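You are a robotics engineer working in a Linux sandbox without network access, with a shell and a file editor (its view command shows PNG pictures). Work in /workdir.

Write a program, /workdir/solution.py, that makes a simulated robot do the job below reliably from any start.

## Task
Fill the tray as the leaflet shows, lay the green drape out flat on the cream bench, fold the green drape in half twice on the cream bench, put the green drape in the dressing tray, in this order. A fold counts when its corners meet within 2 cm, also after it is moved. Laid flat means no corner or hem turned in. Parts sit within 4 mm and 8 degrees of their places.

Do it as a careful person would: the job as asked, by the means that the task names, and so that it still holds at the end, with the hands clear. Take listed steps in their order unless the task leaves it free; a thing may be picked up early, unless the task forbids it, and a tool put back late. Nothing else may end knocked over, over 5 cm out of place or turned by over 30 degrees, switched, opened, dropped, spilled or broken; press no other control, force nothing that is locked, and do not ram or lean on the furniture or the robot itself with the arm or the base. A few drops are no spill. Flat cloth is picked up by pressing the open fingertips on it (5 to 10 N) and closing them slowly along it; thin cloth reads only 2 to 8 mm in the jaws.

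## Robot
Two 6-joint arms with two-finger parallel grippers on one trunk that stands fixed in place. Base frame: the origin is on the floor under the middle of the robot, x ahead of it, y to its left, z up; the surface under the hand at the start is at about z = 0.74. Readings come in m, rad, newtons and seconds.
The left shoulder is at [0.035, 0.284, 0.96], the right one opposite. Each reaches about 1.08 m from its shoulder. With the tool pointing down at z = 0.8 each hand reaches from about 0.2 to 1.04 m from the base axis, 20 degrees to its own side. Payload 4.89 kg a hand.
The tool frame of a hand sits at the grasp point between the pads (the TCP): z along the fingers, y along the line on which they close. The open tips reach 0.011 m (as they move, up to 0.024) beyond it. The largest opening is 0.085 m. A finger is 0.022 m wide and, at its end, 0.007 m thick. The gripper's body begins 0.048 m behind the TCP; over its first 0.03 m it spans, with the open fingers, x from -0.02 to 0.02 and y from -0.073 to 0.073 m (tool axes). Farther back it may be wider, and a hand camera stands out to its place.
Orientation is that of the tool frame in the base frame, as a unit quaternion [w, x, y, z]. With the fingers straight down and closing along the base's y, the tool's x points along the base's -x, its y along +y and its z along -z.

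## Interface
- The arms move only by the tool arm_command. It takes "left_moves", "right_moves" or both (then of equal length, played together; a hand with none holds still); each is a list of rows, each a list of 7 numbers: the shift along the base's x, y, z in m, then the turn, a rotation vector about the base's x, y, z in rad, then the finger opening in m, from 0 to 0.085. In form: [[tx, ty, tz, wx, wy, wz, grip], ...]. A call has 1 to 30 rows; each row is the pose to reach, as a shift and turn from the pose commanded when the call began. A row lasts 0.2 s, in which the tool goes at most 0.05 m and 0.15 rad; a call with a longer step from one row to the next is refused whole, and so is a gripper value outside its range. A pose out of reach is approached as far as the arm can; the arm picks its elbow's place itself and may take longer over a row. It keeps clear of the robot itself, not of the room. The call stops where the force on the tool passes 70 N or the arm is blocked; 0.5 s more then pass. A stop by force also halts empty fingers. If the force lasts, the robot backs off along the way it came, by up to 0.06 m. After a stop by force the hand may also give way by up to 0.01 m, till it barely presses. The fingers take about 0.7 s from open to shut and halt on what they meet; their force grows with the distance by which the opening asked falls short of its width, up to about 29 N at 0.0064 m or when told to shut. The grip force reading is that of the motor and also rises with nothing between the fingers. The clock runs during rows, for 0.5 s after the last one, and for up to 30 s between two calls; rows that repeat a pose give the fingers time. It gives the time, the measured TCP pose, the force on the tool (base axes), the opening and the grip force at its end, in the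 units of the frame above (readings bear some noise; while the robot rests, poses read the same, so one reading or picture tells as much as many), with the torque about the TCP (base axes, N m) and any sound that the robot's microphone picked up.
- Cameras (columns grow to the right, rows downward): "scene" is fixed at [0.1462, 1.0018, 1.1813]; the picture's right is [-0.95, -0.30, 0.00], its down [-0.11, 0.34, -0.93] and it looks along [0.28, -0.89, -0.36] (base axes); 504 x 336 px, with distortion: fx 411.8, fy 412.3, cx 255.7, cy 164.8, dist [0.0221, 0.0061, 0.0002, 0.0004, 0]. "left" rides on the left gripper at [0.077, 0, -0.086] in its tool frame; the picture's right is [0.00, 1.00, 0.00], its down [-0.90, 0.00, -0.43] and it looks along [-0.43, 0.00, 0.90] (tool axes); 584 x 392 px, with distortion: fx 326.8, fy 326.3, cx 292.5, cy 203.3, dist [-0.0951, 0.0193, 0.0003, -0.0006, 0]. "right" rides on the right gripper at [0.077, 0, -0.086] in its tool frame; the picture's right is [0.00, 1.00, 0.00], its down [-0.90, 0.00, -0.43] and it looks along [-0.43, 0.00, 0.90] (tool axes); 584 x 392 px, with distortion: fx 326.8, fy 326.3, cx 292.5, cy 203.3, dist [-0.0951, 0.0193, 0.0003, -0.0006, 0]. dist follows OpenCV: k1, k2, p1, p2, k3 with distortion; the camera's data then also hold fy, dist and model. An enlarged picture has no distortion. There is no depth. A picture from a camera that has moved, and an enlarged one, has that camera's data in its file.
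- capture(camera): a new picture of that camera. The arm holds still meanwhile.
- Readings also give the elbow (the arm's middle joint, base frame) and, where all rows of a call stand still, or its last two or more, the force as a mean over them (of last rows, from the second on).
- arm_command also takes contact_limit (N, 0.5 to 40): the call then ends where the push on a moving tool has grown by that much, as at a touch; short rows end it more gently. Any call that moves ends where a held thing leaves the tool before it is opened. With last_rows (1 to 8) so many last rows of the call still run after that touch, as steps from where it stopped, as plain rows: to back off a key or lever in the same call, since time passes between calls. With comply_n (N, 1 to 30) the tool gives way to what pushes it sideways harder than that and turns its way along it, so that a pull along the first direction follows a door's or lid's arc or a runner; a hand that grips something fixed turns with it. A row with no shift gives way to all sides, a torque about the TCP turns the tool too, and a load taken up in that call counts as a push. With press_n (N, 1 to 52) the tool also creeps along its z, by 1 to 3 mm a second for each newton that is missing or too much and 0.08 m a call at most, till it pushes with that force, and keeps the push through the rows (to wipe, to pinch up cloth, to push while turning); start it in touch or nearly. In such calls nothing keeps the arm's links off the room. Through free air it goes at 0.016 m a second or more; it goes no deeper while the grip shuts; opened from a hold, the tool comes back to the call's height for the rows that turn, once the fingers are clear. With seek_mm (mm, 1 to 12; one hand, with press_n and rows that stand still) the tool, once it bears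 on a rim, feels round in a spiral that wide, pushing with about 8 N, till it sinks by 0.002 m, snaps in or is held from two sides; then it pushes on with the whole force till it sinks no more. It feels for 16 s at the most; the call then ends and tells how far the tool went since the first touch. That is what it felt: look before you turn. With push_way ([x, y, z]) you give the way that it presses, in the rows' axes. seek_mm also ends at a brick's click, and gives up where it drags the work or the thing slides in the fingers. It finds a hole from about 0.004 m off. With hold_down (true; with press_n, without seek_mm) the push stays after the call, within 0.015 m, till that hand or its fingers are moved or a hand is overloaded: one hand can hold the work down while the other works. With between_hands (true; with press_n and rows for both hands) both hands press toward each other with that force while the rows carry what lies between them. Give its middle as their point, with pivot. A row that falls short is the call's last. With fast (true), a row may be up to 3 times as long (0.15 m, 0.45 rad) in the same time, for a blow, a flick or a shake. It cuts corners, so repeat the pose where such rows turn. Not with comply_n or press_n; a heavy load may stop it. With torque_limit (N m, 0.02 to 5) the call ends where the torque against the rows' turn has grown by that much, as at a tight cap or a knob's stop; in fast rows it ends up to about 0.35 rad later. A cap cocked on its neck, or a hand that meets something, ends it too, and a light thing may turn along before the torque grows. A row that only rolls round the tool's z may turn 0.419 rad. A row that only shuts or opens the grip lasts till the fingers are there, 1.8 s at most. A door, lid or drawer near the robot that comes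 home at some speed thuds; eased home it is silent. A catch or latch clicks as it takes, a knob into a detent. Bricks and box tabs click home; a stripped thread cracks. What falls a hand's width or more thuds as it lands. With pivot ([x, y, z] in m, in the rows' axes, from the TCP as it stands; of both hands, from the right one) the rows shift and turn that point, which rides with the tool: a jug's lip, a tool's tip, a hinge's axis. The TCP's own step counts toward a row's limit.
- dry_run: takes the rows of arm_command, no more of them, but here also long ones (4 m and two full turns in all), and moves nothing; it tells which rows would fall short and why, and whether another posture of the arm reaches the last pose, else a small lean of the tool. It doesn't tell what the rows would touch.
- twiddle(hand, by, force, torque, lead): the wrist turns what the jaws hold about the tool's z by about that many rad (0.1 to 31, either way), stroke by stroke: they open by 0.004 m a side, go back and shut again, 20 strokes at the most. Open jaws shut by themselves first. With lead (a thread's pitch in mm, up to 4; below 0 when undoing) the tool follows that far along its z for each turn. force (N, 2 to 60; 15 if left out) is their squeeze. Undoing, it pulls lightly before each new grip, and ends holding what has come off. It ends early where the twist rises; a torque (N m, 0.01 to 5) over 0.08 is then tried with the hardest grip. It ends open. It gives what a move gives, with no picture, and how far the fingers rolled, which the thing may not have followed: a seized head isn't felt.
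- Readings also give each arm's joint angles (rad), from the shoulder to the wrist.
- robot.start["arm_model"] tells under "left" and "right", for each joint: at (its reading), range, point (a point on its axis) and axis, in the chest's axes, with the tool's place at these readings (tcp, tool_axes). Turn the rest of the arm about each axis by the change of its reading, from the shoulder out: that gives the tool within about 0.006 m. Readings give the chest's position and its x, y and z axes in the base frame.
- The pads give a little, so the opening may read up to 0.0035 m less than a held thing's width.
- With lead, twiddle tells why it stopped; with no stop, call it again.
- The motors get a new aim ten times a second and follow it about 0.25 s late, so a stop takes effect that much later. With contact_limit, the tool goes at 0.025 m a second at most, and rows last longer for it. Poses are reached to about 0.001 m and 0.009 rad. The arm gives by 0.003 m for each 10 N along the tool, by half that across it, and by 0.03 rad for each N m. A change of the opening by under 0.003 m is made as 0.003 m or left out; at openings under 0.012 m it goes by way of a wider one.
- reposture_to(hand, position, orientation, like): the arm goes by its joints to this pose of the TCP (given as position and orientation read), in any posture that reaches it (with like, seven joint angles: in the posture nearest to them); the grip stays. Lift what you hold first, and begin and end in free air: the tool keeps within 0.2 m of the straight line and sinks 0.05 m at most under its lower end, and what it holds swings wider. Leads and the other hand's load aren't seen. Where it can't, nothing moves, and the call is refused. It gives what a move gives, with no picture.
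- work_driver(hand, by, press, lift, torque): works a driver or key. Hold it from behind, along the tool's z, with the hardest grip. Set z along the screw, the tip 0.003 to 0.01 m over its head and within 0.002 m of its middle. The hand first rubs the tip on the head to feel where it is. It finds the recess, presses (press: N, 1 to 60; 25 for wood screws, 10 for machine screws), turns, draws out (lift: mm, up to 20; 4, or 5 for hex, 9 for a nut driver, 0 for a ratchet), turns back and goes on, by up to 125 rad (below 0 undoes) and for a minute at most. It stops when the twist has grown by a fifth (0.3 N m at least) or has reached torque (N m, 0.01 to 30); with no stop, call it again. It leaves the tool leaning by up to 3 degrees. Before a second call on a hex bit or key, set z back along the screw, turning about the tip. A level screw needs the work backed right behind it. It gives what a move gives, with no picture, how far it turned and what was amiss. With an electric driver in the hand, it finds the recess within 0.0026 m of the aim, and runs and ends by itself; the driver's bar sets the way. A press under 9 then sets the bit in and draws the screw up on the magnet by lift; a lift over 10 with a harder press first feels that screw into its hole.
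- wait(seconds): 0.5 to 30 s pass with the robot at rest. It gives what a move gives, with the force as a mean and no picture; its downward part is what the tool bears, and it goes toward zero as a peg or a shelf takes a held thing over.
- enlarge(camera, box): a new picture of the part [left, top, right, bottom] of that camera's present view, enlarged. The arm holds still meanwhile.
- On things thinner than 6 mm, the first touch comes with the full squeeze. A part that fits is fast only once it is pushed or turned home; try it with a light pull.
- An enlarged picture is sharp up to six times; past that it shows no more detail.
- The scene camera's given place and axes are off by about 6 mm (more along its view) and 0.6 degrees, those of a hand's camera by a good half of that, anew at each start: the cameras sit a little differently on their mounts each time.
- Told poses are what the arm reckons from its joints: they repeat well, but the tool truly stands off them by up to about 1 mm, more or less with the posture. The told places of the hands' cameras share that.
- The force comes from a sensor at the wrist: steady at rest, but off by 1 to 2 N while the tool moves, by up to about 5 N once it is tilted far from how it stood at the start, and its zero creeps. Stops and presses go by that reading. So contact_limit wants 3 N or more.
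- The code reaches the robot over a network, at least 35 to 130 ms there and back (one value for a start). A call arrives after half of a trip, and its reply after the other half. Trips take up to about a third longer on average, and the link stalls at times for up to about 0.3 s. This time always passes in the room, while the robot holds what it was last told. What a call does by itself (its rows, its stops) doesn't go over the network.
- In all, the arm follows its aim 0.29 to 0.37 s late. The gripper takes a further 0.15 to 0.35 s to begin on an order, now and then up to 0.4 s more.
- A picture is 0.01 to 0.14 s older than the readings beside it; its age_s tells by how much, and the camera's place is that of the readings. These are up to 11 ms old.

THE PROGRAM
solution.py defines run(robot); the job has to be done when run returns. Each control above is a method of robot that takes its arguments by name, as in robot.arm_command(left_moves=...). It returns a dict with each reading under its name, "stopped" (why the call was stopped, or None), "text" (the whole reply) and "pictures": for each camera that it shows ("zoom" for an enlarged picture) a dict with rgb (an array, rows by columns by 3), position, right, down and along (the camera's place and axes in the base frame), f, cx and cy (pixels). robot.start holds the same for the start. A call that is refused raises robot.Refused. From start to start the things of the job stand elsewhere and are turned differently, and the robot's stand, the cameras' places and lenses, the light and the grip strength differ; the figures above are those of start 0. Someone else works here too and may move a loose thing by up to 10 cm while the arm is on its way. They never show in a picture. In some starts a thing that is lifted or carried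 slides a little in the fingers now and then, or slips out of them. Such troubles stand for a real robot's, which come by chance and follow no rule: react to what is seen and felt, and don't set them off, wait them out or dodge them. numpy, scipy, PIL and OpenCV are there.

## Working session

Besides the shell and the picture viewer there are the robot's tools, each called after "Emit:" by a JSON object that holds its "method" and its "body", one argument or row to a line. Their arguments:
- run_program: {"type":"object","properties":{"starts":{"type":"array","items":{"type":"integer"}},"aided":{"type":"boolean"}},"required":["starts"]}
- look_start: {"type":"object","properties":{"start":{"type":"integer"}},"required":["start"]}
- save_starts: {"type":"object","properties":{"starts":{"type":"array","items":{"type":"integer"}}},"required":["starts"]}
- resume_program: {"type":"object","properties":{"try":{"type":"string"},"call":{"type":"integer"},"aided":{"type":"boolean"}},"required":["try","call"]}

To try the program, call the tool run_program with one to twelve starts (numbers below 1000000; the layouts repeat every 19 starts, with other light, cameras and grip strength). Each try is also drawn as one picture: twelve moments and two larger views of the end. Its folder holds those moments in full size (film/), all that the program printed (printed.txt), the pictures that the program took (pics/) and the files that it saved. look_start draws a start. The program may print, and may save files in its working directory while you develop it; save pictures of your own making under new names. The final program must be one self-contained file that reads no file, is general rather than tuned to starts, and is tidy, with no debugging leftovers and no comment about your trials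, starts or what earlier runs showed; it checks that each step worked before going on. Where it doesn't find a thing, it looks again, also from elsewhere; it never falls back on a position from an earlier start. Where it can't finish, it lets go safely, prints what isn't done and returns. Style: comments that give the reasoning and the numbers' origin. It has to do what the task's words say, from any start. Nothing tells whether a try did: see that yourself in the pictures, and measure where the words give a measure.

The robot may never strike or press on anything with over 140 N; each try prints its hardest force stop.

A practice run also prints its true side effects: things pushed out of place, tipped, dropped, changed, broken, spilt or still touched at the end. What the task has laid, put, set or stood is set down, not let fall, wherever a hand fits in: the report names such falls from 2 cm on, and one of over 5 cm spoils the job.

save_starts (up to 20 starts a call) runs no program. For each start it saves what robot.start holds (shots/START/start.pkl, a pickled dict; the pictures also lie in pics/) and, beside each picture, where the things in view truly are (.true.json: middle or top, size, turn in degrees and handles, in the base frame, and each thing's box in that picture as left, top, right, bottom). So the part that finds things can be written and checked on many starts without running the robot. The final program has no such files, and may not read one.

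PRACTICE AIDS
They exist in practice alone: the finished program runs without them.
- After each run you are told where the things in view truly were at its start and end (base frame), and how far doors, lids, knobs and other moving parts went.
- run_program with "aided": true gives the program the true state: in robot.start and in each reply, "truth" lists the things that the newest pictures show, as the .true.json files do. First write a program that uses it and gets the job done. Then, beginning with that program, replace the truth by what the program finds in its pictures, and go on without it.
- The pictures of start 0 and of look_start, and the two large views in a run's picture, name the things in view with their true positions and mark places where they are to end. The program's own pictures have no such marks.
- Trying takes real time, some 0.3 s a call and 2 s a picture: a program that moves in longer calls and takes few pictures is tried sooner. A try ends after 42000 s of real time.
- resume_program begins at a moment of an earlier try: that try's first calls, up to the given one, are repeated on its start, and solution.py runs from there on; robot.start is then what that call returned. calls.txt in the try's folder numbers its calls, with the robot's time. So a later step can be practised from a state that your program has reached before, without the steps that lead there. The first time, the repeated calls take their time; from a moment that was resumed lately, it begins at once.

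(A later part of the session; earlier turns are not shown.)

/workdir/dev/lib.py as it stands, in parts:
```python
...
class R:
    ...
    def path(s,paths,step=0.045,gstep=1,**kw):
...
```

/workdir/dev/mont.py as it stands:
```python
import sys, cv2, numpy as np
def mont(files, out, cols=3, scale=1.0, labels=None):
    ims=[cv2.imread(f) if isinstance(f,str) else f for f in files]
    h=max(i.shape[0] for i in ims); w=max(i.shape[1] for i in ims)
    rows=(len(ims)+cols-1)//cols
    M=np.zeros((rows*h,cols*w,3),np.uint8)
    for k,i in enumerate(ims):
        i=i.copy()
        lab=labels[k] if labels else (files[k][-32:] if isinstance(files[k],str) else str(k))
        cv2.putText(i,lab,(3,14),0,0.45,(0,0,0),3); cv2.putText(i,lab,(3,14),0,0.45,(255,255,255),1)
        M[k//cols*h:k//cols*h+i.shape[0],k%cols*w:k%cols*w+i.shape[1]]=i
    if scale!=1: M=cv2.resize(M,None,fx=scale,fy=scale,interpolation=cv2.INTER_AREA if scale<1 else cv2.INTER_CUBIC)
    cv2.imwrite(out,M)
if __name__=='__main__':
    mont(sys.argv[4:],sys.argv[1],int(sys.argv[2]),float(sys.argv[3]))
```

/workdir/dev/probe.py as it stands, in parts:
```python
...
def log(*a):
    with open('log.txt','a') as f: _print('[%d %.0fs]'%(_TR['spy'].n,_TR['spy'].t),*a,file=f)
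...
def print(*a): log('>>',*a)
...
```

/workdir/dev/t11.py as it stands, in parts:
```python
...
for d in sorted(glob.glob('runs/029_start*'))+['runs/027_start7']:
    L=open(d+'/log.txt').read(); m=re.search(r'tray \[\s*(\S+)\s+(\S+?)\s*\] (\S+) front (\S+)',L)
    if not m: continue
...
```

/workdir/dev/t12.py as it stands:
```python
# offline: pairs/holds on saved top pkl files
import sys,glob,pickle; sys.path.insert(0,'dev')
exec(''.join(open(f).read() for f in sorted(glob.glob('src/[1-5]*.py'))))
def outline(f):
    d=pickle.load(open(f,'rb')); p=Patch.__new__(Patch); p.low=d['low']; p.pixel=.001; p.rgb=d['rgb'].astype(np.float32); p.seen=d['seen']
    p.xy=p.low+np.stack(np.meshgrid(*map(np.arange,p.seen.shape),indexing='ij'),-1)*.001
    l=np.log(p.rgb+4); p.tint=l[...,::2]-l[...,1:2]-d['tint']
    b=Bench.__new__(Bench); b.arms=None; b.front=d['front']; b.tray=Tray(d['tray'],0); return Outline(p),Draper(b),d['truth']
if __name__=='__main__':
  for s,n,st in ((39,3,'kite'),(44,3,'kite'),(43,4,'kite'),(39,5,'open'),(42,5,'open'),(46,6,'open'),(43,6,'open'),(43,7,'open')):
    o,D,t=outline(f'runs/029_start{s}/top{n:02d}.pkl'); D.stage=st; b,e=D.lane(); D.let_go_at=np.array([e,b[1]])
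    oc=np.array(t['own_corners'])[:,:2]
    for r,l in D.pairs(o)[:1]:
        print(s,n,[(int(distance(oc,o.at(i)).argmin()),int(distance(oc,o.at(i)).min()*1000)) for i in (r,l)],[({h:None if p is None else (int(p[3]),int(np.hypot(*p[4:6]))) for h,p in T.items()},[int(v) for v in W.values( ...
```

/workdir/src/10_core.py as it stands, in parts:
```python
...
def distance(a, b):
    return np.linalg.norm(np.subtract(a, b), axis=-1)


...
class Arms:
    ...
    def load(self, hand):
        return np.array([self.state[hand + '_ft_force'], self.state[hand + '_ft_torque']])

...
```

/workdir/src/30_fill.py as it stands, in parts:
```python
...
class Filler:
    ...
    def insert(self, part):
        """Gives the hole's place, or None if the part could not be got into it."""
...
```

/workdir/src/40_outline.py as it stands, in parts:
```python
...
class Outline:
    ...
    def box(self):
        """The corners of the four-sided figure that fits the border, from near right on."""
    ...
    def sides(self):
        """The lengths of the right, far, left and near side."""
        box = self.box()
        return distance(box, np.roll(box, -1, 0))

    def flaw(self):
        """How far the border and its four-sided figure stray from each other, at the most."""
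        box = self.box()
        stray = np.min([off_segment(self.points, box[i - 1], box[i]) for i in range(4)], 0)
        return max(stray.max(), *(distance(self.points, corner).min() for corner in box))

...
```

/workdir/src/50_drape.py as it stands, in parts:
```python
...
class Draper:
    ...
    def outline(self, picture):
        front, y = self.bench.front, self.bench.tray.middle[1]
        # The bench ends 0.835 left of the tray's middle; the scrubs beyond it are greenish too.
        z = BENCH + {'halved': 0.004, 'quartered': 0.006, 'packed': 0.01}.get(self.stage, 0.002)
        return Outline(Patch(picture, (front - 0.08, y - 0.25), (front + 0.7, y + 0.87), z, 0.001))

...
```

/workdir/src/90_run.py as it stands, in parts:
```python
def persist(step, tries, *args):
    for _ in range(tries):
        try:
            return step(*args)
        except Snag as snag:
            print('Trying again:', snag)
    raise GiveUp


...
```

```bash
cd /workdir; cat dev/tops.py dev/last.py dev/t14.py
```

```text
# tops.py run-prefix [scale] [maxcols] [first]: one row of top views per start
import sys,glob,cv2,numpy as np,re; sys.path.insert(0,'/workdir/dev')
from mont import mont
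sc=float(sys.argv[2]) if len(sys.argv)>2 else .6; mc=int(sys.argv[3]) if len(sys.argv)>3 else 8; first=int(sys.argv[4]) if len(sys.argv)>4 else 0
D=sorted([d for p in sys.argv[1].split(',') for d in glob.glob(f'/workdir/runs/{p}')],key=lambda d:int(d.split('start')[1])); R=[sorted(glob.glob(d+'/top*.png')) for d in D]
R=[r[first:][:mc] for r in R]; n=max(map(len,R)); ims=[];lab=[]
for d,r in zip(D,R):
    for k in range(n):
        ims.append(cv2.resize(cv2.imread(r[k]),None,fx=sc,fy=sc,interpolation=cv2.INTER_AREA) if k<len(r) else np.zeros((5,5,3),np.uint8)); lab.append(d.split('start')[1]+' '+r[k].split('top')[-1][:-4] if k<len(r) else '')
mont(ims,'/workdir/out/a.png',n*(2 if n<=4 and len(D)>3 else 1),1,lab)
# last.py glob n: crops round the drape of the last n top views per start
import sys,glob,cv2,numpy as np,pickle; sys.path.insert(0,'/workdir/dev')
from mont import mont
n=int(sys.argv[2]); half=int(sys.argv[3]) if len(sys.argv)>3 else 140; ims=[];lab=[]
for d in sorted([d for p in sys.argv[1].split(',') for d in glob.glob(f'/workdir/runs/{p}')],key=lambda d:int(d.split('start')[1])):
    for f in sorted(glob.glob(d+'/top*.pkl'))[-n:]:
        D=pickle.load(open(f,'rb')); im=D['rgb'][:,:,::-1].copy(); t=D['truth']
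        if not t: continue
        im=np.clip(im*1.5,0,255).astype(np.uint8)
        for c in t['own_corners']: cv2.circle(im,tuple(int(v) for v in ((np.array(c[:2])-D['low'])*1000)[::-1]),2,(0,0,255),-1)
        i,j=((np.array(t['centre'][:2])-D['low'])*1000).astype(int)+200; im=np.pad(im,((200,200),(200,200),(0,0)))
        ims.append(im[i-half:i+half,j-half:j+half][::-1,::-1].copy()); lab.append(d.split('start')[1]+' '+f[-6:-4])
mont(ims,'/workdir/out/a.png',int(sys.argv[4]) if len(sys.argv)>4 else 6,.8,lab)
exec(open('dev/t12.py').read().split("if __name__")[0])
mm=lambda v:np.round(np.array(v)*1000).astype(int).tolist()
for d in sorted([d for p in sys.argv[1].split(',') for d in glob.glob('runs/'+p)]):
    prev=None
    for f in sorted(glob.glob(d+'/top*.pkl'))[-5:]:
        o,D,t=outline(f); oc=np.array(t['own_corners'])[:,:2]; a=o.area/SIDE**2; B=o.box()
        if o.flaw()>.014 or (prev is not None and abs(a-prev)<.003): continue
        prev=a
        if a>.9:
            T=np.array([oc[distance(oc,b).argmin()] for b in B]); print(d[-2:],'flat: mid R,L minus truth (x)',mm([((B-T)[0]+(B-T)[1])[0]/2,((B-T)[2]+(B-T)[3])[0]/2]),'box-truth',mm(B-T))
        elif a>.42:
            R=oc[np.argsort(oc[:,1])]; print('   once: right corners-box',mm(R[:2]-B[0]),'left',mm(R[2:]-B[3]),'own',np.argsort(oc[:,1]),'mid y err',mm((B[0]+B[3])[1]/2-oc[:,1].mean()),'sides',mm(o.sides()))
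        else: print('   twice: corners-box',mm(oc-B[0]),'z',mm(np.array(t['own_corners'])[:,2]-.74),'sides',mm(o.sides()))
```

```bash
cd /workdir; cat > dev/rounds.py <<'E'
# rounds.py glob [from]: compact per-round summary
import sys,glob,re
frm=int(sys.argv[2]) if len(sys.argv)>2 else 0
for d in sorted([d for p in sys.argv[1].split(',') for d in glob.glob(f'/workdir/runs/{p}')],key=lambda d:int(d.split('start')[1])):
    out=d.split('start')[1]+':'
    for l in open(d+'/log.txt'):
        m=re.search(r"VIEW (\d+) (\w+) area ([\d.]+) sides (\[.*?\]) flaw (\d+)(?:.*dist', (\[.*?\]))?",l)
        if m:
            n,st,a,sd,fl,ds=m.groups(); a=float(a)
            if int(n)<max(frm,2): continue
            if st in('halved','quartered','packed') or a>.93:
                ds=eval(ds) if ds else []
                out+=f"\n   {n} {st[:4]} {a:.2f} {sd.replace(' ','')} f{fl} d{str(ds[:2] if st=='halved' else ds[-1:] if st!='open' else ds[:4]).replace(' ','')}"
            else: out+=f" | {n}{st[0]} {a:.2f}"
        elif re.search(r'\] pinch',l): out+=' p'+','.join(re.findall(r"': \(([\d.-]+)",l))
        elif '>>' in l: out+=' >'+l.split('>>')[1].strip().replace('Trying again: ','')[:34]
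        elif 'SHORT' in l: out+=' SHORT'
        elif 'Error' in l: out+=' '+l.strip()[:80]
        elif 'END' in l: out+=' '+l.split('] ')[1].strip()
    print(out)
E
python3 dev/rounds.py '031_start7*,031_start8*'; python3 dev/tops.py '031_start6*' 0.42 9 1
```

```text
70: | 2h 0.24 p12.4 | 3k 0.47 p1.2,10.8 >the pinch did not take the cloth | 4k 0.45 p2.4,5.6 | 5o 0.49 p3.6,4.0 | 6o 0.85 p2.8,2.8
   7 open 0.97 [390,364,390,394] f13 d[339,378,390,396] p2.8,2.8
   8 open 0.98 [389,370,390,394] f9 d[379,388,390,392] p2.8,2.4
   9 halv 0.50 [201,387,190,394] f9 d[14,33] p4.0,9.2 >the pinch did not take the cloth
   10 halv 0.50 [203,381,189,388] f10 d[16,33] p4.4,12.4 >the pinch did not take the cloth
   11 halv 0.49 [199,384,190,382] f6 d[16,27] p4.4,12.4 >the pinch did not take the cloth
   12 halv 0.49 [199,374,190,382] f8 d[16,26] p11.6,12.8 >the pinch did not take the cloth
   13 halv 0.49 [198,376,191,384] f8 d[16,27] p10.8,12.4 >the pinch did not take the cloth
   14 halv 0.49 [198,373,190,386] f10 d[16,27] p10.4,12.4 >the pinch did not take the cloth
   15 halv 0.49 [198,376,190,383] f7 d[18,26] p11.2,12.0 >the pinch did not take the cloth
   16 halv 0.49 [198,377,189,381] f7 d[18,26] p10.4,12.4 >the pinch did not take the cloth
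   17 halv 0.49 [198,377,190,385] f7 d[17,25] p10.8,12.4 >the pinch did not take the cloth END t 774.9 real 3727
72: | 2h 0.24 p1.1 >the pinch did not take the cloth | 3h 0.24 p3.0 | 4k 0.47 p2.3,4.9 | 5o 0.57 p4.2,4.2
   6 open 0.96 [384,375,382,387] f9 d[384,387,391,397] p3.4,2.7
   7 halv 0.50 [207,385,185,389] f9 d[14,33] p2.7 | 8k 0.29 p1.9 | 9k 0.32 p2.3 | 10k 0.32 p3.4,2.3 | 11o 0.43 p2.3,3.0 | 12o 0.80 p2.7,3.0
   13 open 0.97 [383,378,392,384] f6 d[387,389,390,394] p2.3,2.7
   14 halv 0.49 [189,382,192,392] f6 d[8,10] p3.4,1.9 >the pinch did not take the cloth
   15 halv 0.48 [191,377,190,378] f9 d[6,18] p4.2,3.0
   16 quar 0.26 [200,187,193,212] f14 d[42] p1.9 | 17k 0.27 p2.7 END t 864.7 real 4631
81: | 2h 0.23 p2.1 | 3k 0.42 p2.1,4.7 | 4o 0.48 p2.9,2.9 | 5o 0.80 p2.5,2.9
   6 open 0.94 [398,360,362,392] f31 d[362,382,382,395] p2.9,2.1 >the load slipped out of the finger | 7h 0.13 p6.8 | 8k 0.21 p2.5 | 9k 0.35 p3.2,3.6 | 10o 0.55 p3.6,4.0 >the load slipped out of the finger | 11h 0.15 p6.8 | 12k 0.18 p3.6 | 13k 0.27 p4.7 | 14k 0.37 p2.1,6.5 | 15o 0.51 p2.1,2.9 | 16o 0.92 p6.1,3.2 | 17o 0.85 p2.9,3.2 END t 891.2 real 4839
82: | 2h 0.22 p2.0 | 3k 0.46 p2.9,0.7 >the pinch did not take the cloth | 4k 0.46 p6.5,7.6 SHORT >an arm cannot get there | 5h 0.17 p5.6 | 6k 0.17 p12.1 >the load slipped out of the finger | 7h 0.14 p7.9 | 8k 0.23 p3.2,2.0 | 9o 0.57 p0.4,2.9 >the pinch did not take the cloth | 10o 0.56 p2.3,2.9 | 11o 0.61 p2.0,2.9 | 12o 0.74 p1.3 >the pinch did not take the cloth | 13h 0.75 p2.0 | 14k 0.35 p2.0,2.3 SHORT >an arm cannot get there | 15h 0.17 p4.9 | 16k 0.39 p2.0,2.9 | 17o 0.33 p2.3,2.3 SHORT >an arm cannot get there END t 811.3 real 4426
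83: >the fingers missed the second gall | 2h 0.25 p1.6 >the pinch did not take the cloth | 3h 0.25 p4.0 | 4k 0.38 p3.6 | 5k 0.35 p3.6 | 6k 0.37 p5.2,4.4 | 7o 0.47 p4.4,2.0 | 8o 0.50 p3.6 | 9k 0.36 p2.4 | 10k 0.44 p2.8 | 11k 0.31 p4.8 | 12k 0.29 p4.8 | 13k 0.31 p2.4 | 14k 0.35 p4.4,4.0 | 15o 0.31 p2.8 | 16k 0.42 p2.4,3.6 | 17o 0.41 p2.0,2.4 END t 866.5 real 4441
```

View /workdir/out/a.png

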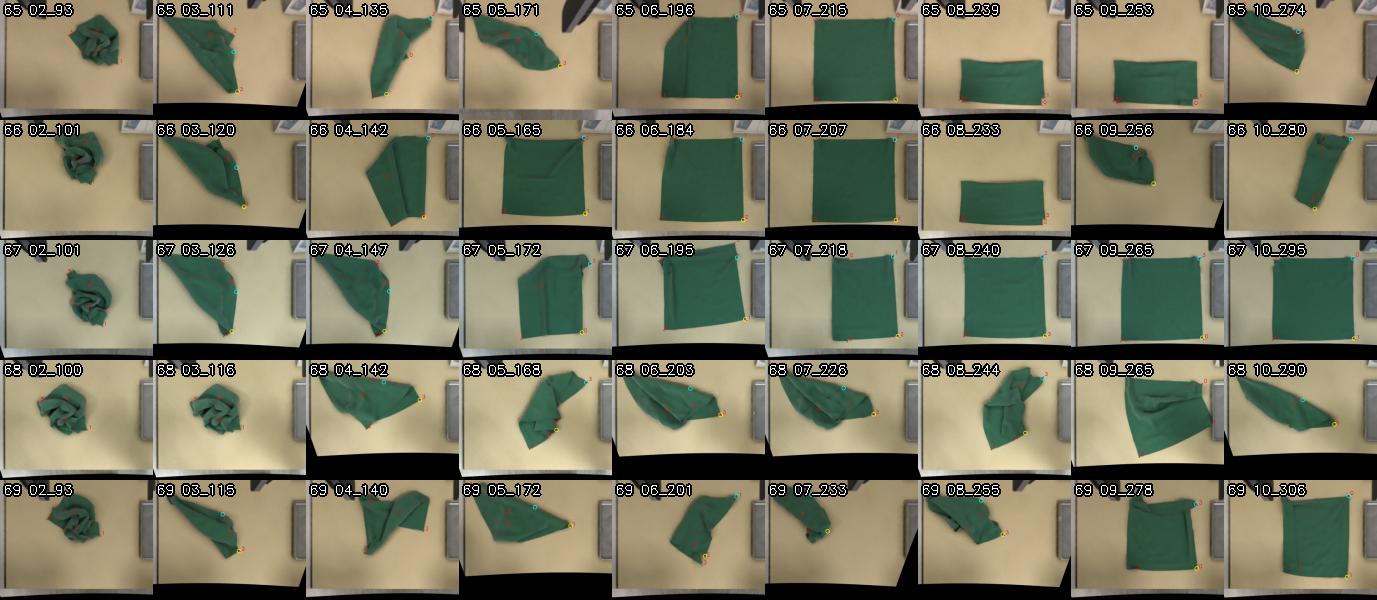

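```bash
cd /workdir; cat dev/t12.py | head -30; cat > dev/crop.py <<'E'
# crop.py cols scale run:idx ... : crops round the drape with true corners
import sys,glob,cv2,numpy as np,pickle; sys.path.insert(0,'/workdir/dev')
from mont import mont
ims=[];lab=[]
for a in sys.argv[3:]:
    r,ids=a.split(':'); d=glob.glob('/workdir/runs/'+r.replace('_','_start'))[0]
    for k in ids.split(','):
        D=pickle.load(open(d+'/top%02d.pkl'%int(k),'rb')); im=np.clip(D['rgb'][:,:,::-1]*1.6,0,255).astype(np.uint8); t=D['truth']
        g=D['rgb'].astype(float)+4; m=(np.log(g[...,0]/g[...,1])-D['tint'][0]<-.23)&(np.log(g[...,2]/g[...,1])-D['tint'][1]<.3)&D['seen']
        n,L,S,C=cv2.connectedComponentsWithStats(m.astype(np.uint8)); b=1+S[1:,4].argmax(); x,y,w,h=S[b,:4]
        im=np.pad(im,((30,30),(30,30),(0,0)))[y+5:y+h+55,x+5:x+w+55][::-1,::-1].copy()
        if t:
            for q,c in enumerate(t['own_corners']):
                i,j=(np.array(c[:2])-D['low'])*1000; p=(int(x+w+24-j),int(y+h+24-i)); cv2.circle(im,p,2,(0,0,255),-1); cv2.putText(im,str(q),(p[0]+3,p[1]-3),0,.45,(0,0,255))
        ims.append(im); lab.append(r+' '+k)
mont(ims,'/workdir/out/a.png',int(sys.argv[1]),float(sys.argv[2]),lab)
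E
rm -f out/a.png; python3 dev/crop.py 4 0.8 031_65:7,8 031_66:7,8 031_70:8,9 031_72:6,7 031_67:10,11 031_72:13,14
```

```text
# offline: pairs/holds on saved top pkl files
import sys,glob,pickle; sys.path.insert(0,'dev')
exec(''.join(open(f).read() for f in sorted(glob.glob('src/[1-5]*.py'))))
def outline(f):
    d=pickle.load(open(f,'rb')); p=Patch.__new__(Patch); p.low=d['low']; p.pixel=.001; p.rgb=d['rgb'].astype(np.float32); p.seen=d['seen']
    p.xy=p.low+np.stack(np.meshgrid(*map(np.arange,p.seen.shape),indexing='ij'),-1)*.001
    l=np.log(p.rgb+4); p.tint=l[...,::2]-l[...,1:2]-d['tint']
    b=Bench.__new__(Bench); b.arms=None; b.front=d['front']; b.tray=Tray(d['tray'],0); return Outline(p),Draper(b),d['truth']
if __name__=='__main__':
  for s,n,st in ((39,3,'kite'),(44,3,'kite'),(43,4,'kite'),(39,5,'open'),(42,5,'open'),(46,6,'open'),(43,6,'open'),(43,7,'open')):
    o,D,t=outline(f'runs/029_start{s}/top{n:02d}.pkl'); D.stage=st; b,e=D.lane(); D.let_go_at=np.array([e,b[1]])
    oc=np.array(t['own_corners'])[:,:2]
    for r,l in D.pairs(o)[:1]:
        print(s,n,[(int(distance(oc,o.at(i)).argmin()),int(distance(oc,o.at(i)).min()*1000)) for i in (r,l)],[({h:None if p is None else (int(p[3]),int(np.hypot(*p[4:6]))) for h,p in T.items()},[int(v) for v in W.values()]) for T,W in D.holds(o,r,l)][:2])
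```

View /workdir/out/a.png

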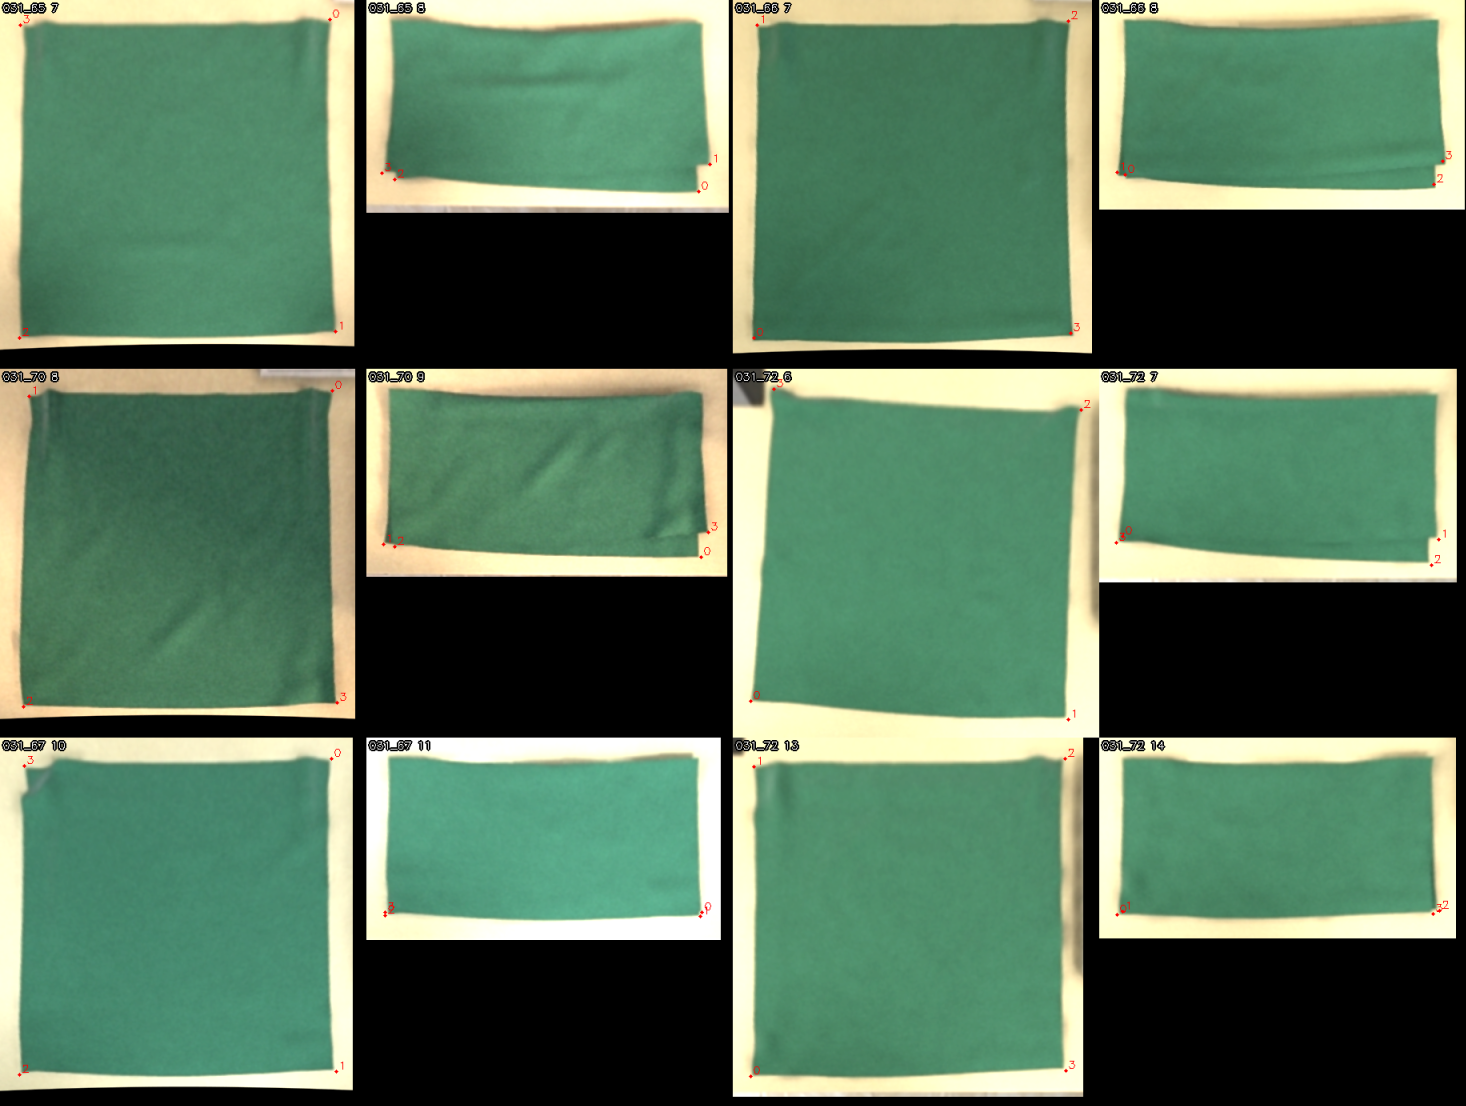

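```bash
cd /workdir; cat > dev/t15.py <<'E'
exec(open('dev/t12.py').read().split("if __name__")[0])
import re
mm=lambda v:np.round(np.array(v)*1000).astype(int).tolist()
for d in sorted([d for p in sys.argv[1].split(',') for d in glob.glob('runs/'+p)]):
    F=sorted(glob.glob(d+'/top*.pkl')); L=open(d+'/log.txt').read()
    A={int(n):float(a) for n,a in re.findall(r'VIEW (\d+) \w+ area ([\d.]+)',L)}
    for n in A:
        if n+1 not in A: continue
        if A[n]>.9 and .42<A[n+1]<.6:
            o,D,t=outline(F[n-1]); o2,_,t2=outline(F[n]); oc=np.array(t['own_corners'])[:,:2]; c2=np.array(t2['own_corners'])[:,:2]; B=o.box()
            k=[distance(oc,b).argmin() for b in B]; T=oc[k]; E=B-T
            if o2.flaw()>.02: continue
            print(d[-11:],n,'F1 box-truth x',mm(E[:,0]),'mid R,L',mm([(E[0]+E[1])[0]/2,(E[2]+E[3])[0]/2]),'near-far R',mm(c2[k[0]]-c2[k[1]]),'L',mm(c2[k[3]]-c2[k[2]]))
        if .42<A[n]<.6 and .2<A[n+1]<.3:
            o,D,t=outline(F[n-1]); o2,_,t2=outline(F[n]); oc=np.array(t['own_corners'])[:,:2]; c2=np.array(t2['own_corners'])[:,:2]; B=o.box()
            if o.flaw()>.014 or o2.flaw()>.03: continue
            k=np.argsort(oc[:,1])
            print(d[-11:],n,'   F2 near mid-truth',mm((B[0]+B[3])[1]/2-oc[:,1].mean()),'far-near',mm((B[1]+B[2]-B[0]-B[3])[1]/2),'R..L y',mm(oc[k,1]-oc[:,1].mean()),'after',mm(c2[k]-c2.mean(0)),mm(o2.sides()))
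E
python3 dev/t15.py '029*,030*,031*'; rm -f out/a.png; python3 dev/tops.py '031_start8*' 0.42 16 1; python3 - <<'E'
import cv2,numpy as np
im=cv2.imread('/workdir/out/a.png'); w=im.shape[1]//2; h=im.shape[0]//3
cv2.imwrite('/workdir/out/a.png',np.vstack([im[r*h:(r+1)*h,c*w:(c+1)*w] for r in range(3) for c in range(2)]))
E
```

```text
030_start47 9 F1 box-truth x [-8, -4, 1, -7] mid R,L [-6, -3] near-far R [0, 9] L [-3, 2]
030_start47 10    F2 near mid-truth 1 far-near -1 R..L y [-202, -193, 196, 198] after [[-4, 6], [14, -2], [-5, 0], [-4, -4]] [196, 195, 203, 203]
030_start50 8 F1 box-truth x [-4, -4, 3, -3] mid R,L [-4, 0] near-far R [-8, 6] L [-7, 3]
030_start50 9    F2 near mid-truth 4 far-near -1 R..L y [-201, -195, 196, 199] after [[-5, 8], [9, -3], [-2, 1], [-2, -4]] [200, 199, 201, 198]
030_start53 9 F1 box-truth x [-7, -4, 1, -3] mid R,L [-6, -1] near-far R [-11, 4] L [0, 4]
030_start53 10    F2 near mid-truth 0 far-near -8 R..L y [-200, -196, 196, 200] after [[-3, 7], [12, -7], [-4, 1], [-5, 0]] [202, 195, 200, 200]
030_start57 8 F1 box-truth x [-2, -2, -2, -3] mid R,L [-2, -3] near-far R [-2, 0] L [-1, -2]
030_start57 9    F2 near mid-truth 0 far-near 0 R..L y [-197, -197, 197, 198] after [[10, -3], [-2, 7], [-3, -4], [-5, -1]] [198, 195, 199, 200]
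030_start60 8 F1 box-truth x [-5, -3, 0, -2] mid R,L [-4, -1] near-far R [-3, 2] L [-3, -5]
030_start60 9    F2 near mid-truth 0 far-near 3 R..L y [-199, -197, 195, 200] after [[-2, 4], [8, -1], [-2, -3], [-5, -2]] [199, 195, 201, 200]
030_start64 7 F1 box-truth x [-3, -6, -4, -3] mid R,L [-5, -4] near-far R [-2, 1] L [-2, 0]
030_start64 8    F2 near mid-truth 0 far-near -2 R..L y [-199, -198, 198, 198] after [[-1, -8], [11, -15], [-4, 13], [-5, 11]] [202, 192, 196, 219]
031_start65 7 F1 box-truth x [-5, -6, -1, 2] mid R,L [-5, 0] near-far R [34, -14] L [-8, -16]
031_start66 7 F1 box-truth x [-7, -5, -1, -5] mid R,L [-6, -3] near-far R [29, -11] L [-3, -10]
031_start66 16 F1 box-truth x [-10, -2, -10, -9] mid R,L [-6, -9] near-far R [32, -4] L [28, -5]
031_start67 10 F1 box-truth x [-3, -6, 4, 0] mid R,L [-4, 2] near-far R [-5, 2] L [-4, 0]
031_start67 12    F2 near mid-truth 0 far-near 0 R..L y [-198, -193, 195, 195] after [[-5, 1], [6, -4], [2, 1], [-3, 3]] [196, 188, 197, 199]
031_start69 14 F1 box-truth x [-4, -5, -2, -2] mid R,L [-5, -2] near-far R [8, -8] L [0, -20]
031_start69 15    F2 near mid-truth 3 far-near 5 R..L y [-199, -191, 185, 205] after [[2, -13], [-5, -11], [11, 10], [-9, 15]] [200, 193, 194, 214]
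031_start70 8 F1 box-truth x [-5, -5, 2, 0] mid R,L [-5, 1] near-far R [31, -9] L [-3, -14]
031_start72 6 F1 box-truth x [-4, -7, -9, -1] mid R,L [-5, -5] near-far R [32, -9] L [8, -8]
031_start72 13 F1 box-truth x [1, -6, 3, -3] mid R,L [-2, 0] near-far R [-4, 8] L [-4, 7]
031_start72 15    F2 near mid-truth -2 far-near 11 R..L y [-198, -182, 189, 191] after [[-4, -3], [22, -17], [-9, 12], [-9, 8]] [200, 187, 194, 212]
```

View /workdir/out/a.png

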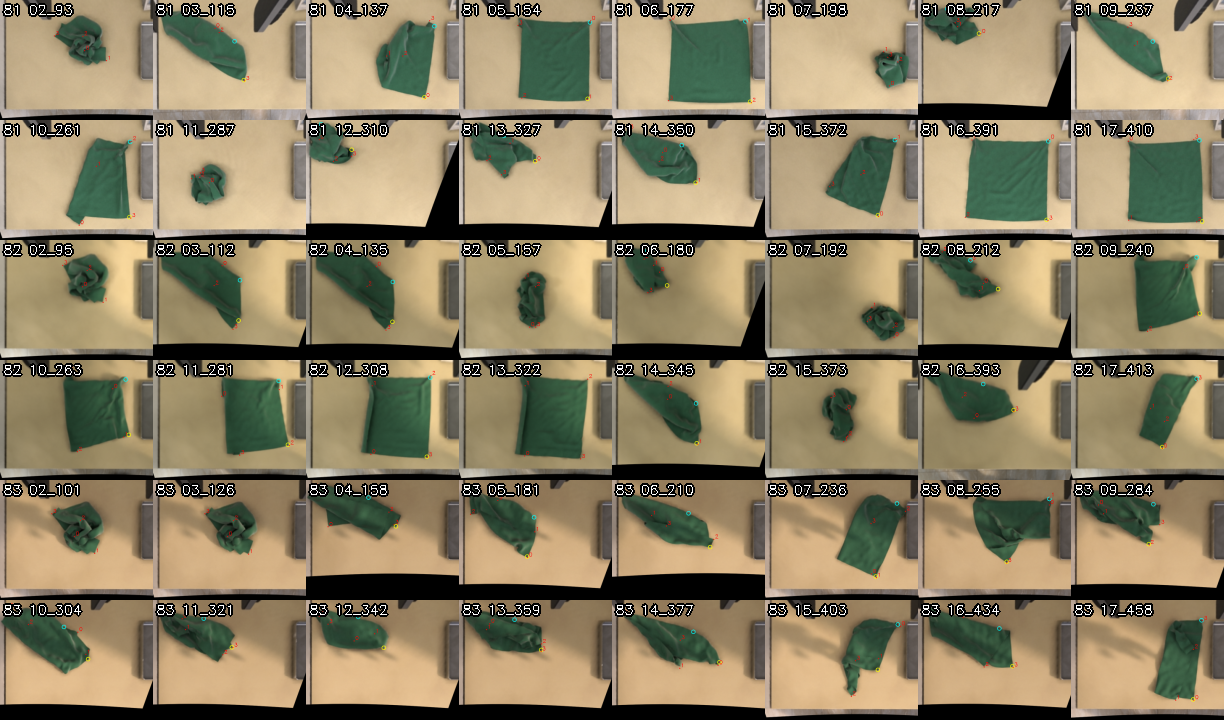

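```bash
cd /workdir; grep -B4 -A1 SHORT runs/031_start82/log.txt | grep -v "   press" | cut -c1-330; echo; grep -E "VIEW|not possible|dry" runs/031_start83/log.txt | cut -c1-170 | sed -e 's/sides.*//' | head -40; grep -h -B3 "slipped" runs/031_start81/log.txt | cut -c1-260 | grep -v "   press"
```

```text
[129 214s] >> Trying again: the pinch did not take the cloth
[135 225s] VIEW 4 kite area 0.46 sides [183, 417, 183, 483] flaw 88 ('open', 0.48, 'dist', [104, 225, 299, 300, 305, 504])
[148 253s] pinch kite {'right': (6.5, 63, [7.0, 11.0]), 'left': (7.6, -110, [-4.0, -12.0])}
[149 256s] SHORT ['right hand out of reach, approached as far as the arm can: row 7 (row 7: the arm would meet the other arm; short by 0.027 m and 0.0 rad)']
[150 256s] >> Trying again: an arm cannot get there
--
[345 650s] VIEW 14 kite area 0.35 sides [164, 358, 185, 483] flaw 62 ('open', 0.37, 'dist', [63, 217, 242, 257, 311, 490])
[364 675s] pinch kite {'right': (2.0, 34, [10.0, 7.0]), 'left': (2.3, -100, [-2.0, -12.0])}
[365 676s] SHORT ['right hand out of reach, approached as far as the arm can: row 3 (row 3: the arm would meet the other arm; short by 0.013 m and 0.0 rad)']
[366 677s] >> Trying again: an arm cannot get there
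--
[417 776s] dry right hand would fall short: row 4, 5, 6 (row 4: joint 6 at its end (1 is at the shoulder); short by 0.116 m and 0.576 rad; anothe
[417 776s]   not possible {'right': [0.49, 0.27, 0.76, -165.75, -0.0, -0.0], 'left': [0.76, 0.12, 0.76, -126.1, -0.0, -0.0]}
[431 800s] pinch open {'right': (2.3, -118, [0.0, 0.0]), 'left': (2.3, -67, [1.0, 0.0])}
[432 801s] SHORT ['right hand out of reach, approached as far as the arm can: row 4 (row 4: the arm would meet the other arm; short by 0.017 m and 0.0 rad)']
[433 802s] >> Trying again: an arm cannot get there

[92 147s] VIEW 1 heap area 0.24 
[101 161s] VIEW 2 heap area 0.25 
[126 191s] VIEW 3 heap area 0.25 
[158 247s] VIEW 4 kite area 0.38 
[158 247s]   not possible {'right': None, 'left': [0.96, 0.4, 0.76, -67.38, 4.62, -11.08]}
[158 247s]   not possible {'right': None, 'left': [0.96, 0.41, 0.77, -67.38, 9.23, -22.15]}
[158 247s]   not possible {'right': None, 'left': [0.96, 0.41, 0.77, -67.38, 13.08, -31.38]}
[158 247s]   not possible {'right': None, 'left': [0.95, 0.38, 0.76, -72.67, 3.57, -11.46]}
[158 247s]   not possible {'right': None, 'left': [0.95, 0.38, 0.77, -72.67, 7.15, -22.91]}
[158 247s]   not possible {'right': None, 'left': [0.94, 0.39, 0.77, -72.67, 10.13, -32.46]}
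[158 247s]   not possible {'right': None, 'left': [0.97, 0.43, 0.76, -62.04, 5.63, -10.6]}
[158 247s]   not possible {'right': None, 'left': [0.97, 0.44, 0.77, -62.04, 11.25, -21.2]}
[158 247s]   not possible {'right': None, 'left': [0.97, 0.44, 0.77, -62.04, 15.94, -30.03]}
[181 293s] VIEW 5 kite area 0.35 
[181 293s]   not possible {'right': None, 'left': [0.88, 0.36, 0.76, -107.5, -3.61, -11.44]}
[181 293s]   not possible {'right': None, 'left': [0.88, 0.36, 0.77, -107.5, -7.22, -22.89]}
[181 293s]   not possible {'right': None, 'left': [0.88, 0.37, 0.77, -107.5, -10.22, -32.43]}
[181 293s]   not possible {'right': None, 'left': [0.85, 0.36, 0.76, -128.86, -7.53, -9.34]}
[181 293s]   not possible {'right': None, 'left': [0.86, 0.36, 0.77, -128.86, -15.06, -18.69]}
[181 293s]   not possible {'right': None, 'left': [0.86, 0.36, 0.77, -128.86, -21.33, -26.47]}
[181 293s]   not possible {'right': None, 'left': [0.9, 0.39, 0.76, -83.51, 1.36, -11.92]}
[181 293s]   not possible {'right': None, 'left': [0.9, 0.4, 0.77, -83.51, 2.71, -23.85]}
[181 293s]   not possible {'right': None, 'left': [0.9, 0.4, 0.77, -83.51, 3.84, -33.78]}
[210 345s] VIEW 6 kite area 0.37 
[236 392s] VIEW 7 open area 0.47 
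[255 437s] VIEW 8 open area 0.50 
[256 437s] dry left hand would fall short: row 3 (row 3: the arm would meet the other arm; short by 0.04 m and 0.052 rad; another posture of the 
[256 437s]   not possible {'right': [0.72, 0.28, 0.77, 9.38, 17.76, 2.93], 'left': [0.95, 0.09, 0.76, -33.29, 11.7, -7.68]}
[256 437s]   not possible {'right': [0.72, 0.28, 0.77, 9.38, 17.76, 2.93], 'left': None}
[257 437s] dry left hand would fall short: row 6 (row 6: the arm would meet the other arm; short by 0.034 m and 0.0 rad; another posture of the a
[257 437s]   not possible {'right': [0.72, 0.28, 0.77, -170.62, 17.76, 2.93], 'left': [0.95, 0.09, 0.76, -33.29, 11.7, -7.68]}
[257 437s]   not possible {'right': [0.72, 0.28, 0.77, -170.62, 17.76, 2.93], 'left': None}
[258 437s] dry left hand would fall short: row 3, 4 (row 3: the arm would meet the other arm; short by 0.01 m and 0.017 rad; another posture of t
[258 437s]   not possible {'right': [0.71, 0.27, 0.76, -125.76, 7.6, 10.55], 'left': [0.95, 0.09, 0.76, -33.29, 11.7, -7.68]}
[258 437s]   not possible {'right': [0.71, 0.27, 0.76, -125.76, 7.6, 10.55], 'left': None}
[284 486s] VIEW 9 kite area 0.36 
[284 486s]   not possible {'right': None, 'left': [0.93, 0.31, 0.76, -70.53, 4.0, -11.31]}
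[284 486s]   not possible {'right': None, 'left': [0.93, 0.32, 0.77, -70.53, 8.0, -22.63]}
[284 486s]   not possible {'right': None, 'left': [0.92, 0.32, 0.77, -70.53, 11.33, -32.06]}
[284 486s]   not possible {'right': None, 'left': [0.91, 0.3, 0.76, -128.04, -7.39, -9.45]}
[189 370s] pinch open {'right': (2.9, -88, [0.0, 0.0]), 'left': (2.1, -45, [16.0, -16.0])}
[190 377s] STOP stopped in row 26 (left hand): the held thing left the tool; the commanded pose is now the measured one 0.0 0.0029
[190 377s] >> Trying again: the load slipped out of the fingers
--
[275 551s] pinch open {'right': (3.6, 51, [1.0, 0.0]), 'left': (4.0, -65, [11.0, -25.0])}
[277 559s] STOP stopped in row 12 (right hand): the held thing left the tool; the commanded pose is now the measured one 0.0032 0.0
[279 567s] >> Trying again: the load slipped out of the fingers
```

```bash
cd /workdir; rm -f out/a.png; python3 dev/crop.py 5 0.62 031_83:3,4,5,6,7,8,9,10,11,12,13,14,15,16,17; grep -E "pinch|VIEW" runs/031_start83/log.txt | sed -e 's/sides.*//' -e 's/^\[[0-9]* [0-9]*s\]//' | tr -d "'" | tr '\n' ' ' | cut -c1-1800
```

```text
 VIEW 1 heap area 0.24   VIEW 2 heap area 0.25   pinch heap {left: (1.6, 42, [-1.0, 1.0])}  >> Trying again: the pinch did not take the cloth  VIEW 3 heap area 0.25   pinch heap {left: (4.0, 39, [-0.0, 1.0])}  VIEW 4 kite area 0.38   pinch heap {left: (3.6, 3, [0.0, 0.0])}  VIEW 5 kite area 0.35   pinch heap {left: (3.6, 19, [-0.0, 0.0])}  VIEW 6 kite area 0.37   pinch kite {right: (5.2, 29, [18.0, 11.0]), left: (4.4, -70, [4.0, -11.0])}  VIEW 7 open area 0.47   pinch open {right: (4.4, 22, [-0.0, 1.0]), left: (2.0, -27, [8.0, -4.0])}  VIEW 8 open area 0.50   pinch heap {left: (3.6, 46, [0.0, 0.0])}  VIEW 9 kite area 0.36   pinch heap {left: (2.4, 47, [-1.0, 1.0])}  VIEW 10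 kite area 0.44   pinch heap {left: (2.8, -5, [0.0, -0.0])}  VIEW 11 kite area 0.31   pinch heap {left: (4.8, 13, [-0.0, 0.0])}  VIEW 12 kite area 0.29   pinch heap {left: (4.8, 36, [0.0, 0.0])}  VIEW 13 kite area 0.31   pinch heap {left: (2.4, 52, [0.0, 0.0])}  VIEW 14 kite area 0.35   pinch kite {right: (4.4, 57, [8.0, 17.0]), left: (4.0, -70, [2.0, -12.0])}  VIEW 15 open area 0.31   pinch heap {left: (2.8, 33, [0.0, -0.0])}  VIEW 16 kite area 0.42   pinch kite {right: (2.4, 51, [16.0, 18.0]), left: (3.6, -60, [5.0, -11.0])}  VIEW 17 open area 0.41   pinch open {right: (2.0, 36, [-0.0, 1.0]), left: (2.4, -39, [11.0, -8.0])} 
```

View /workdir/out/a.png

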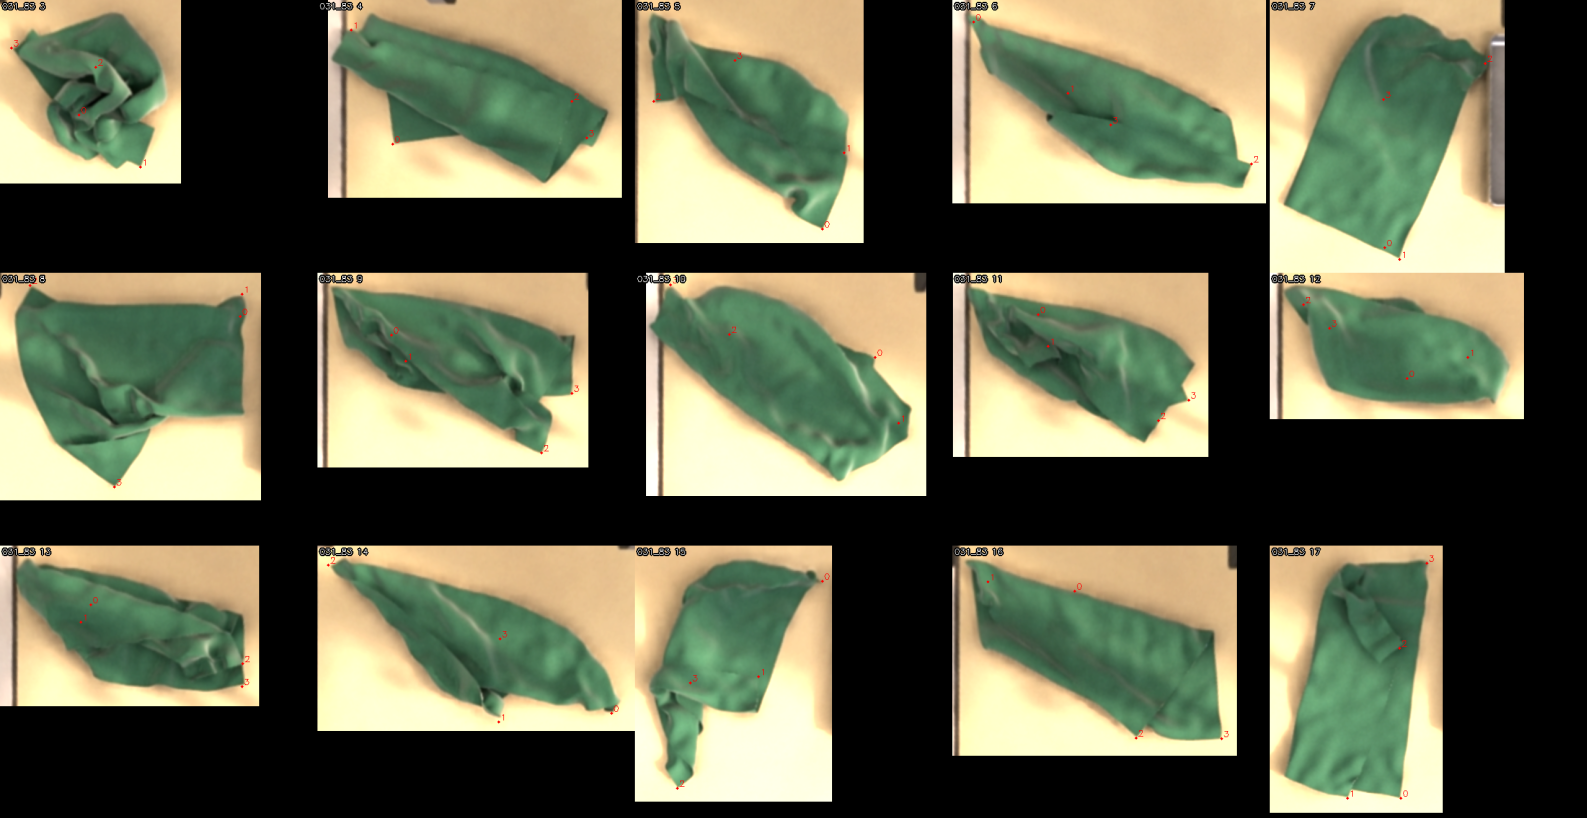

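```bash
cd /workdir; rm -f out/a.png; python3 dev/crop.py 6 0.52 031_65:3,4 031_68:4,5,7,8,9,10,11,12,13,14 031_69:5,6 031_82:16,17,11,12
```

```text
(no output)
```

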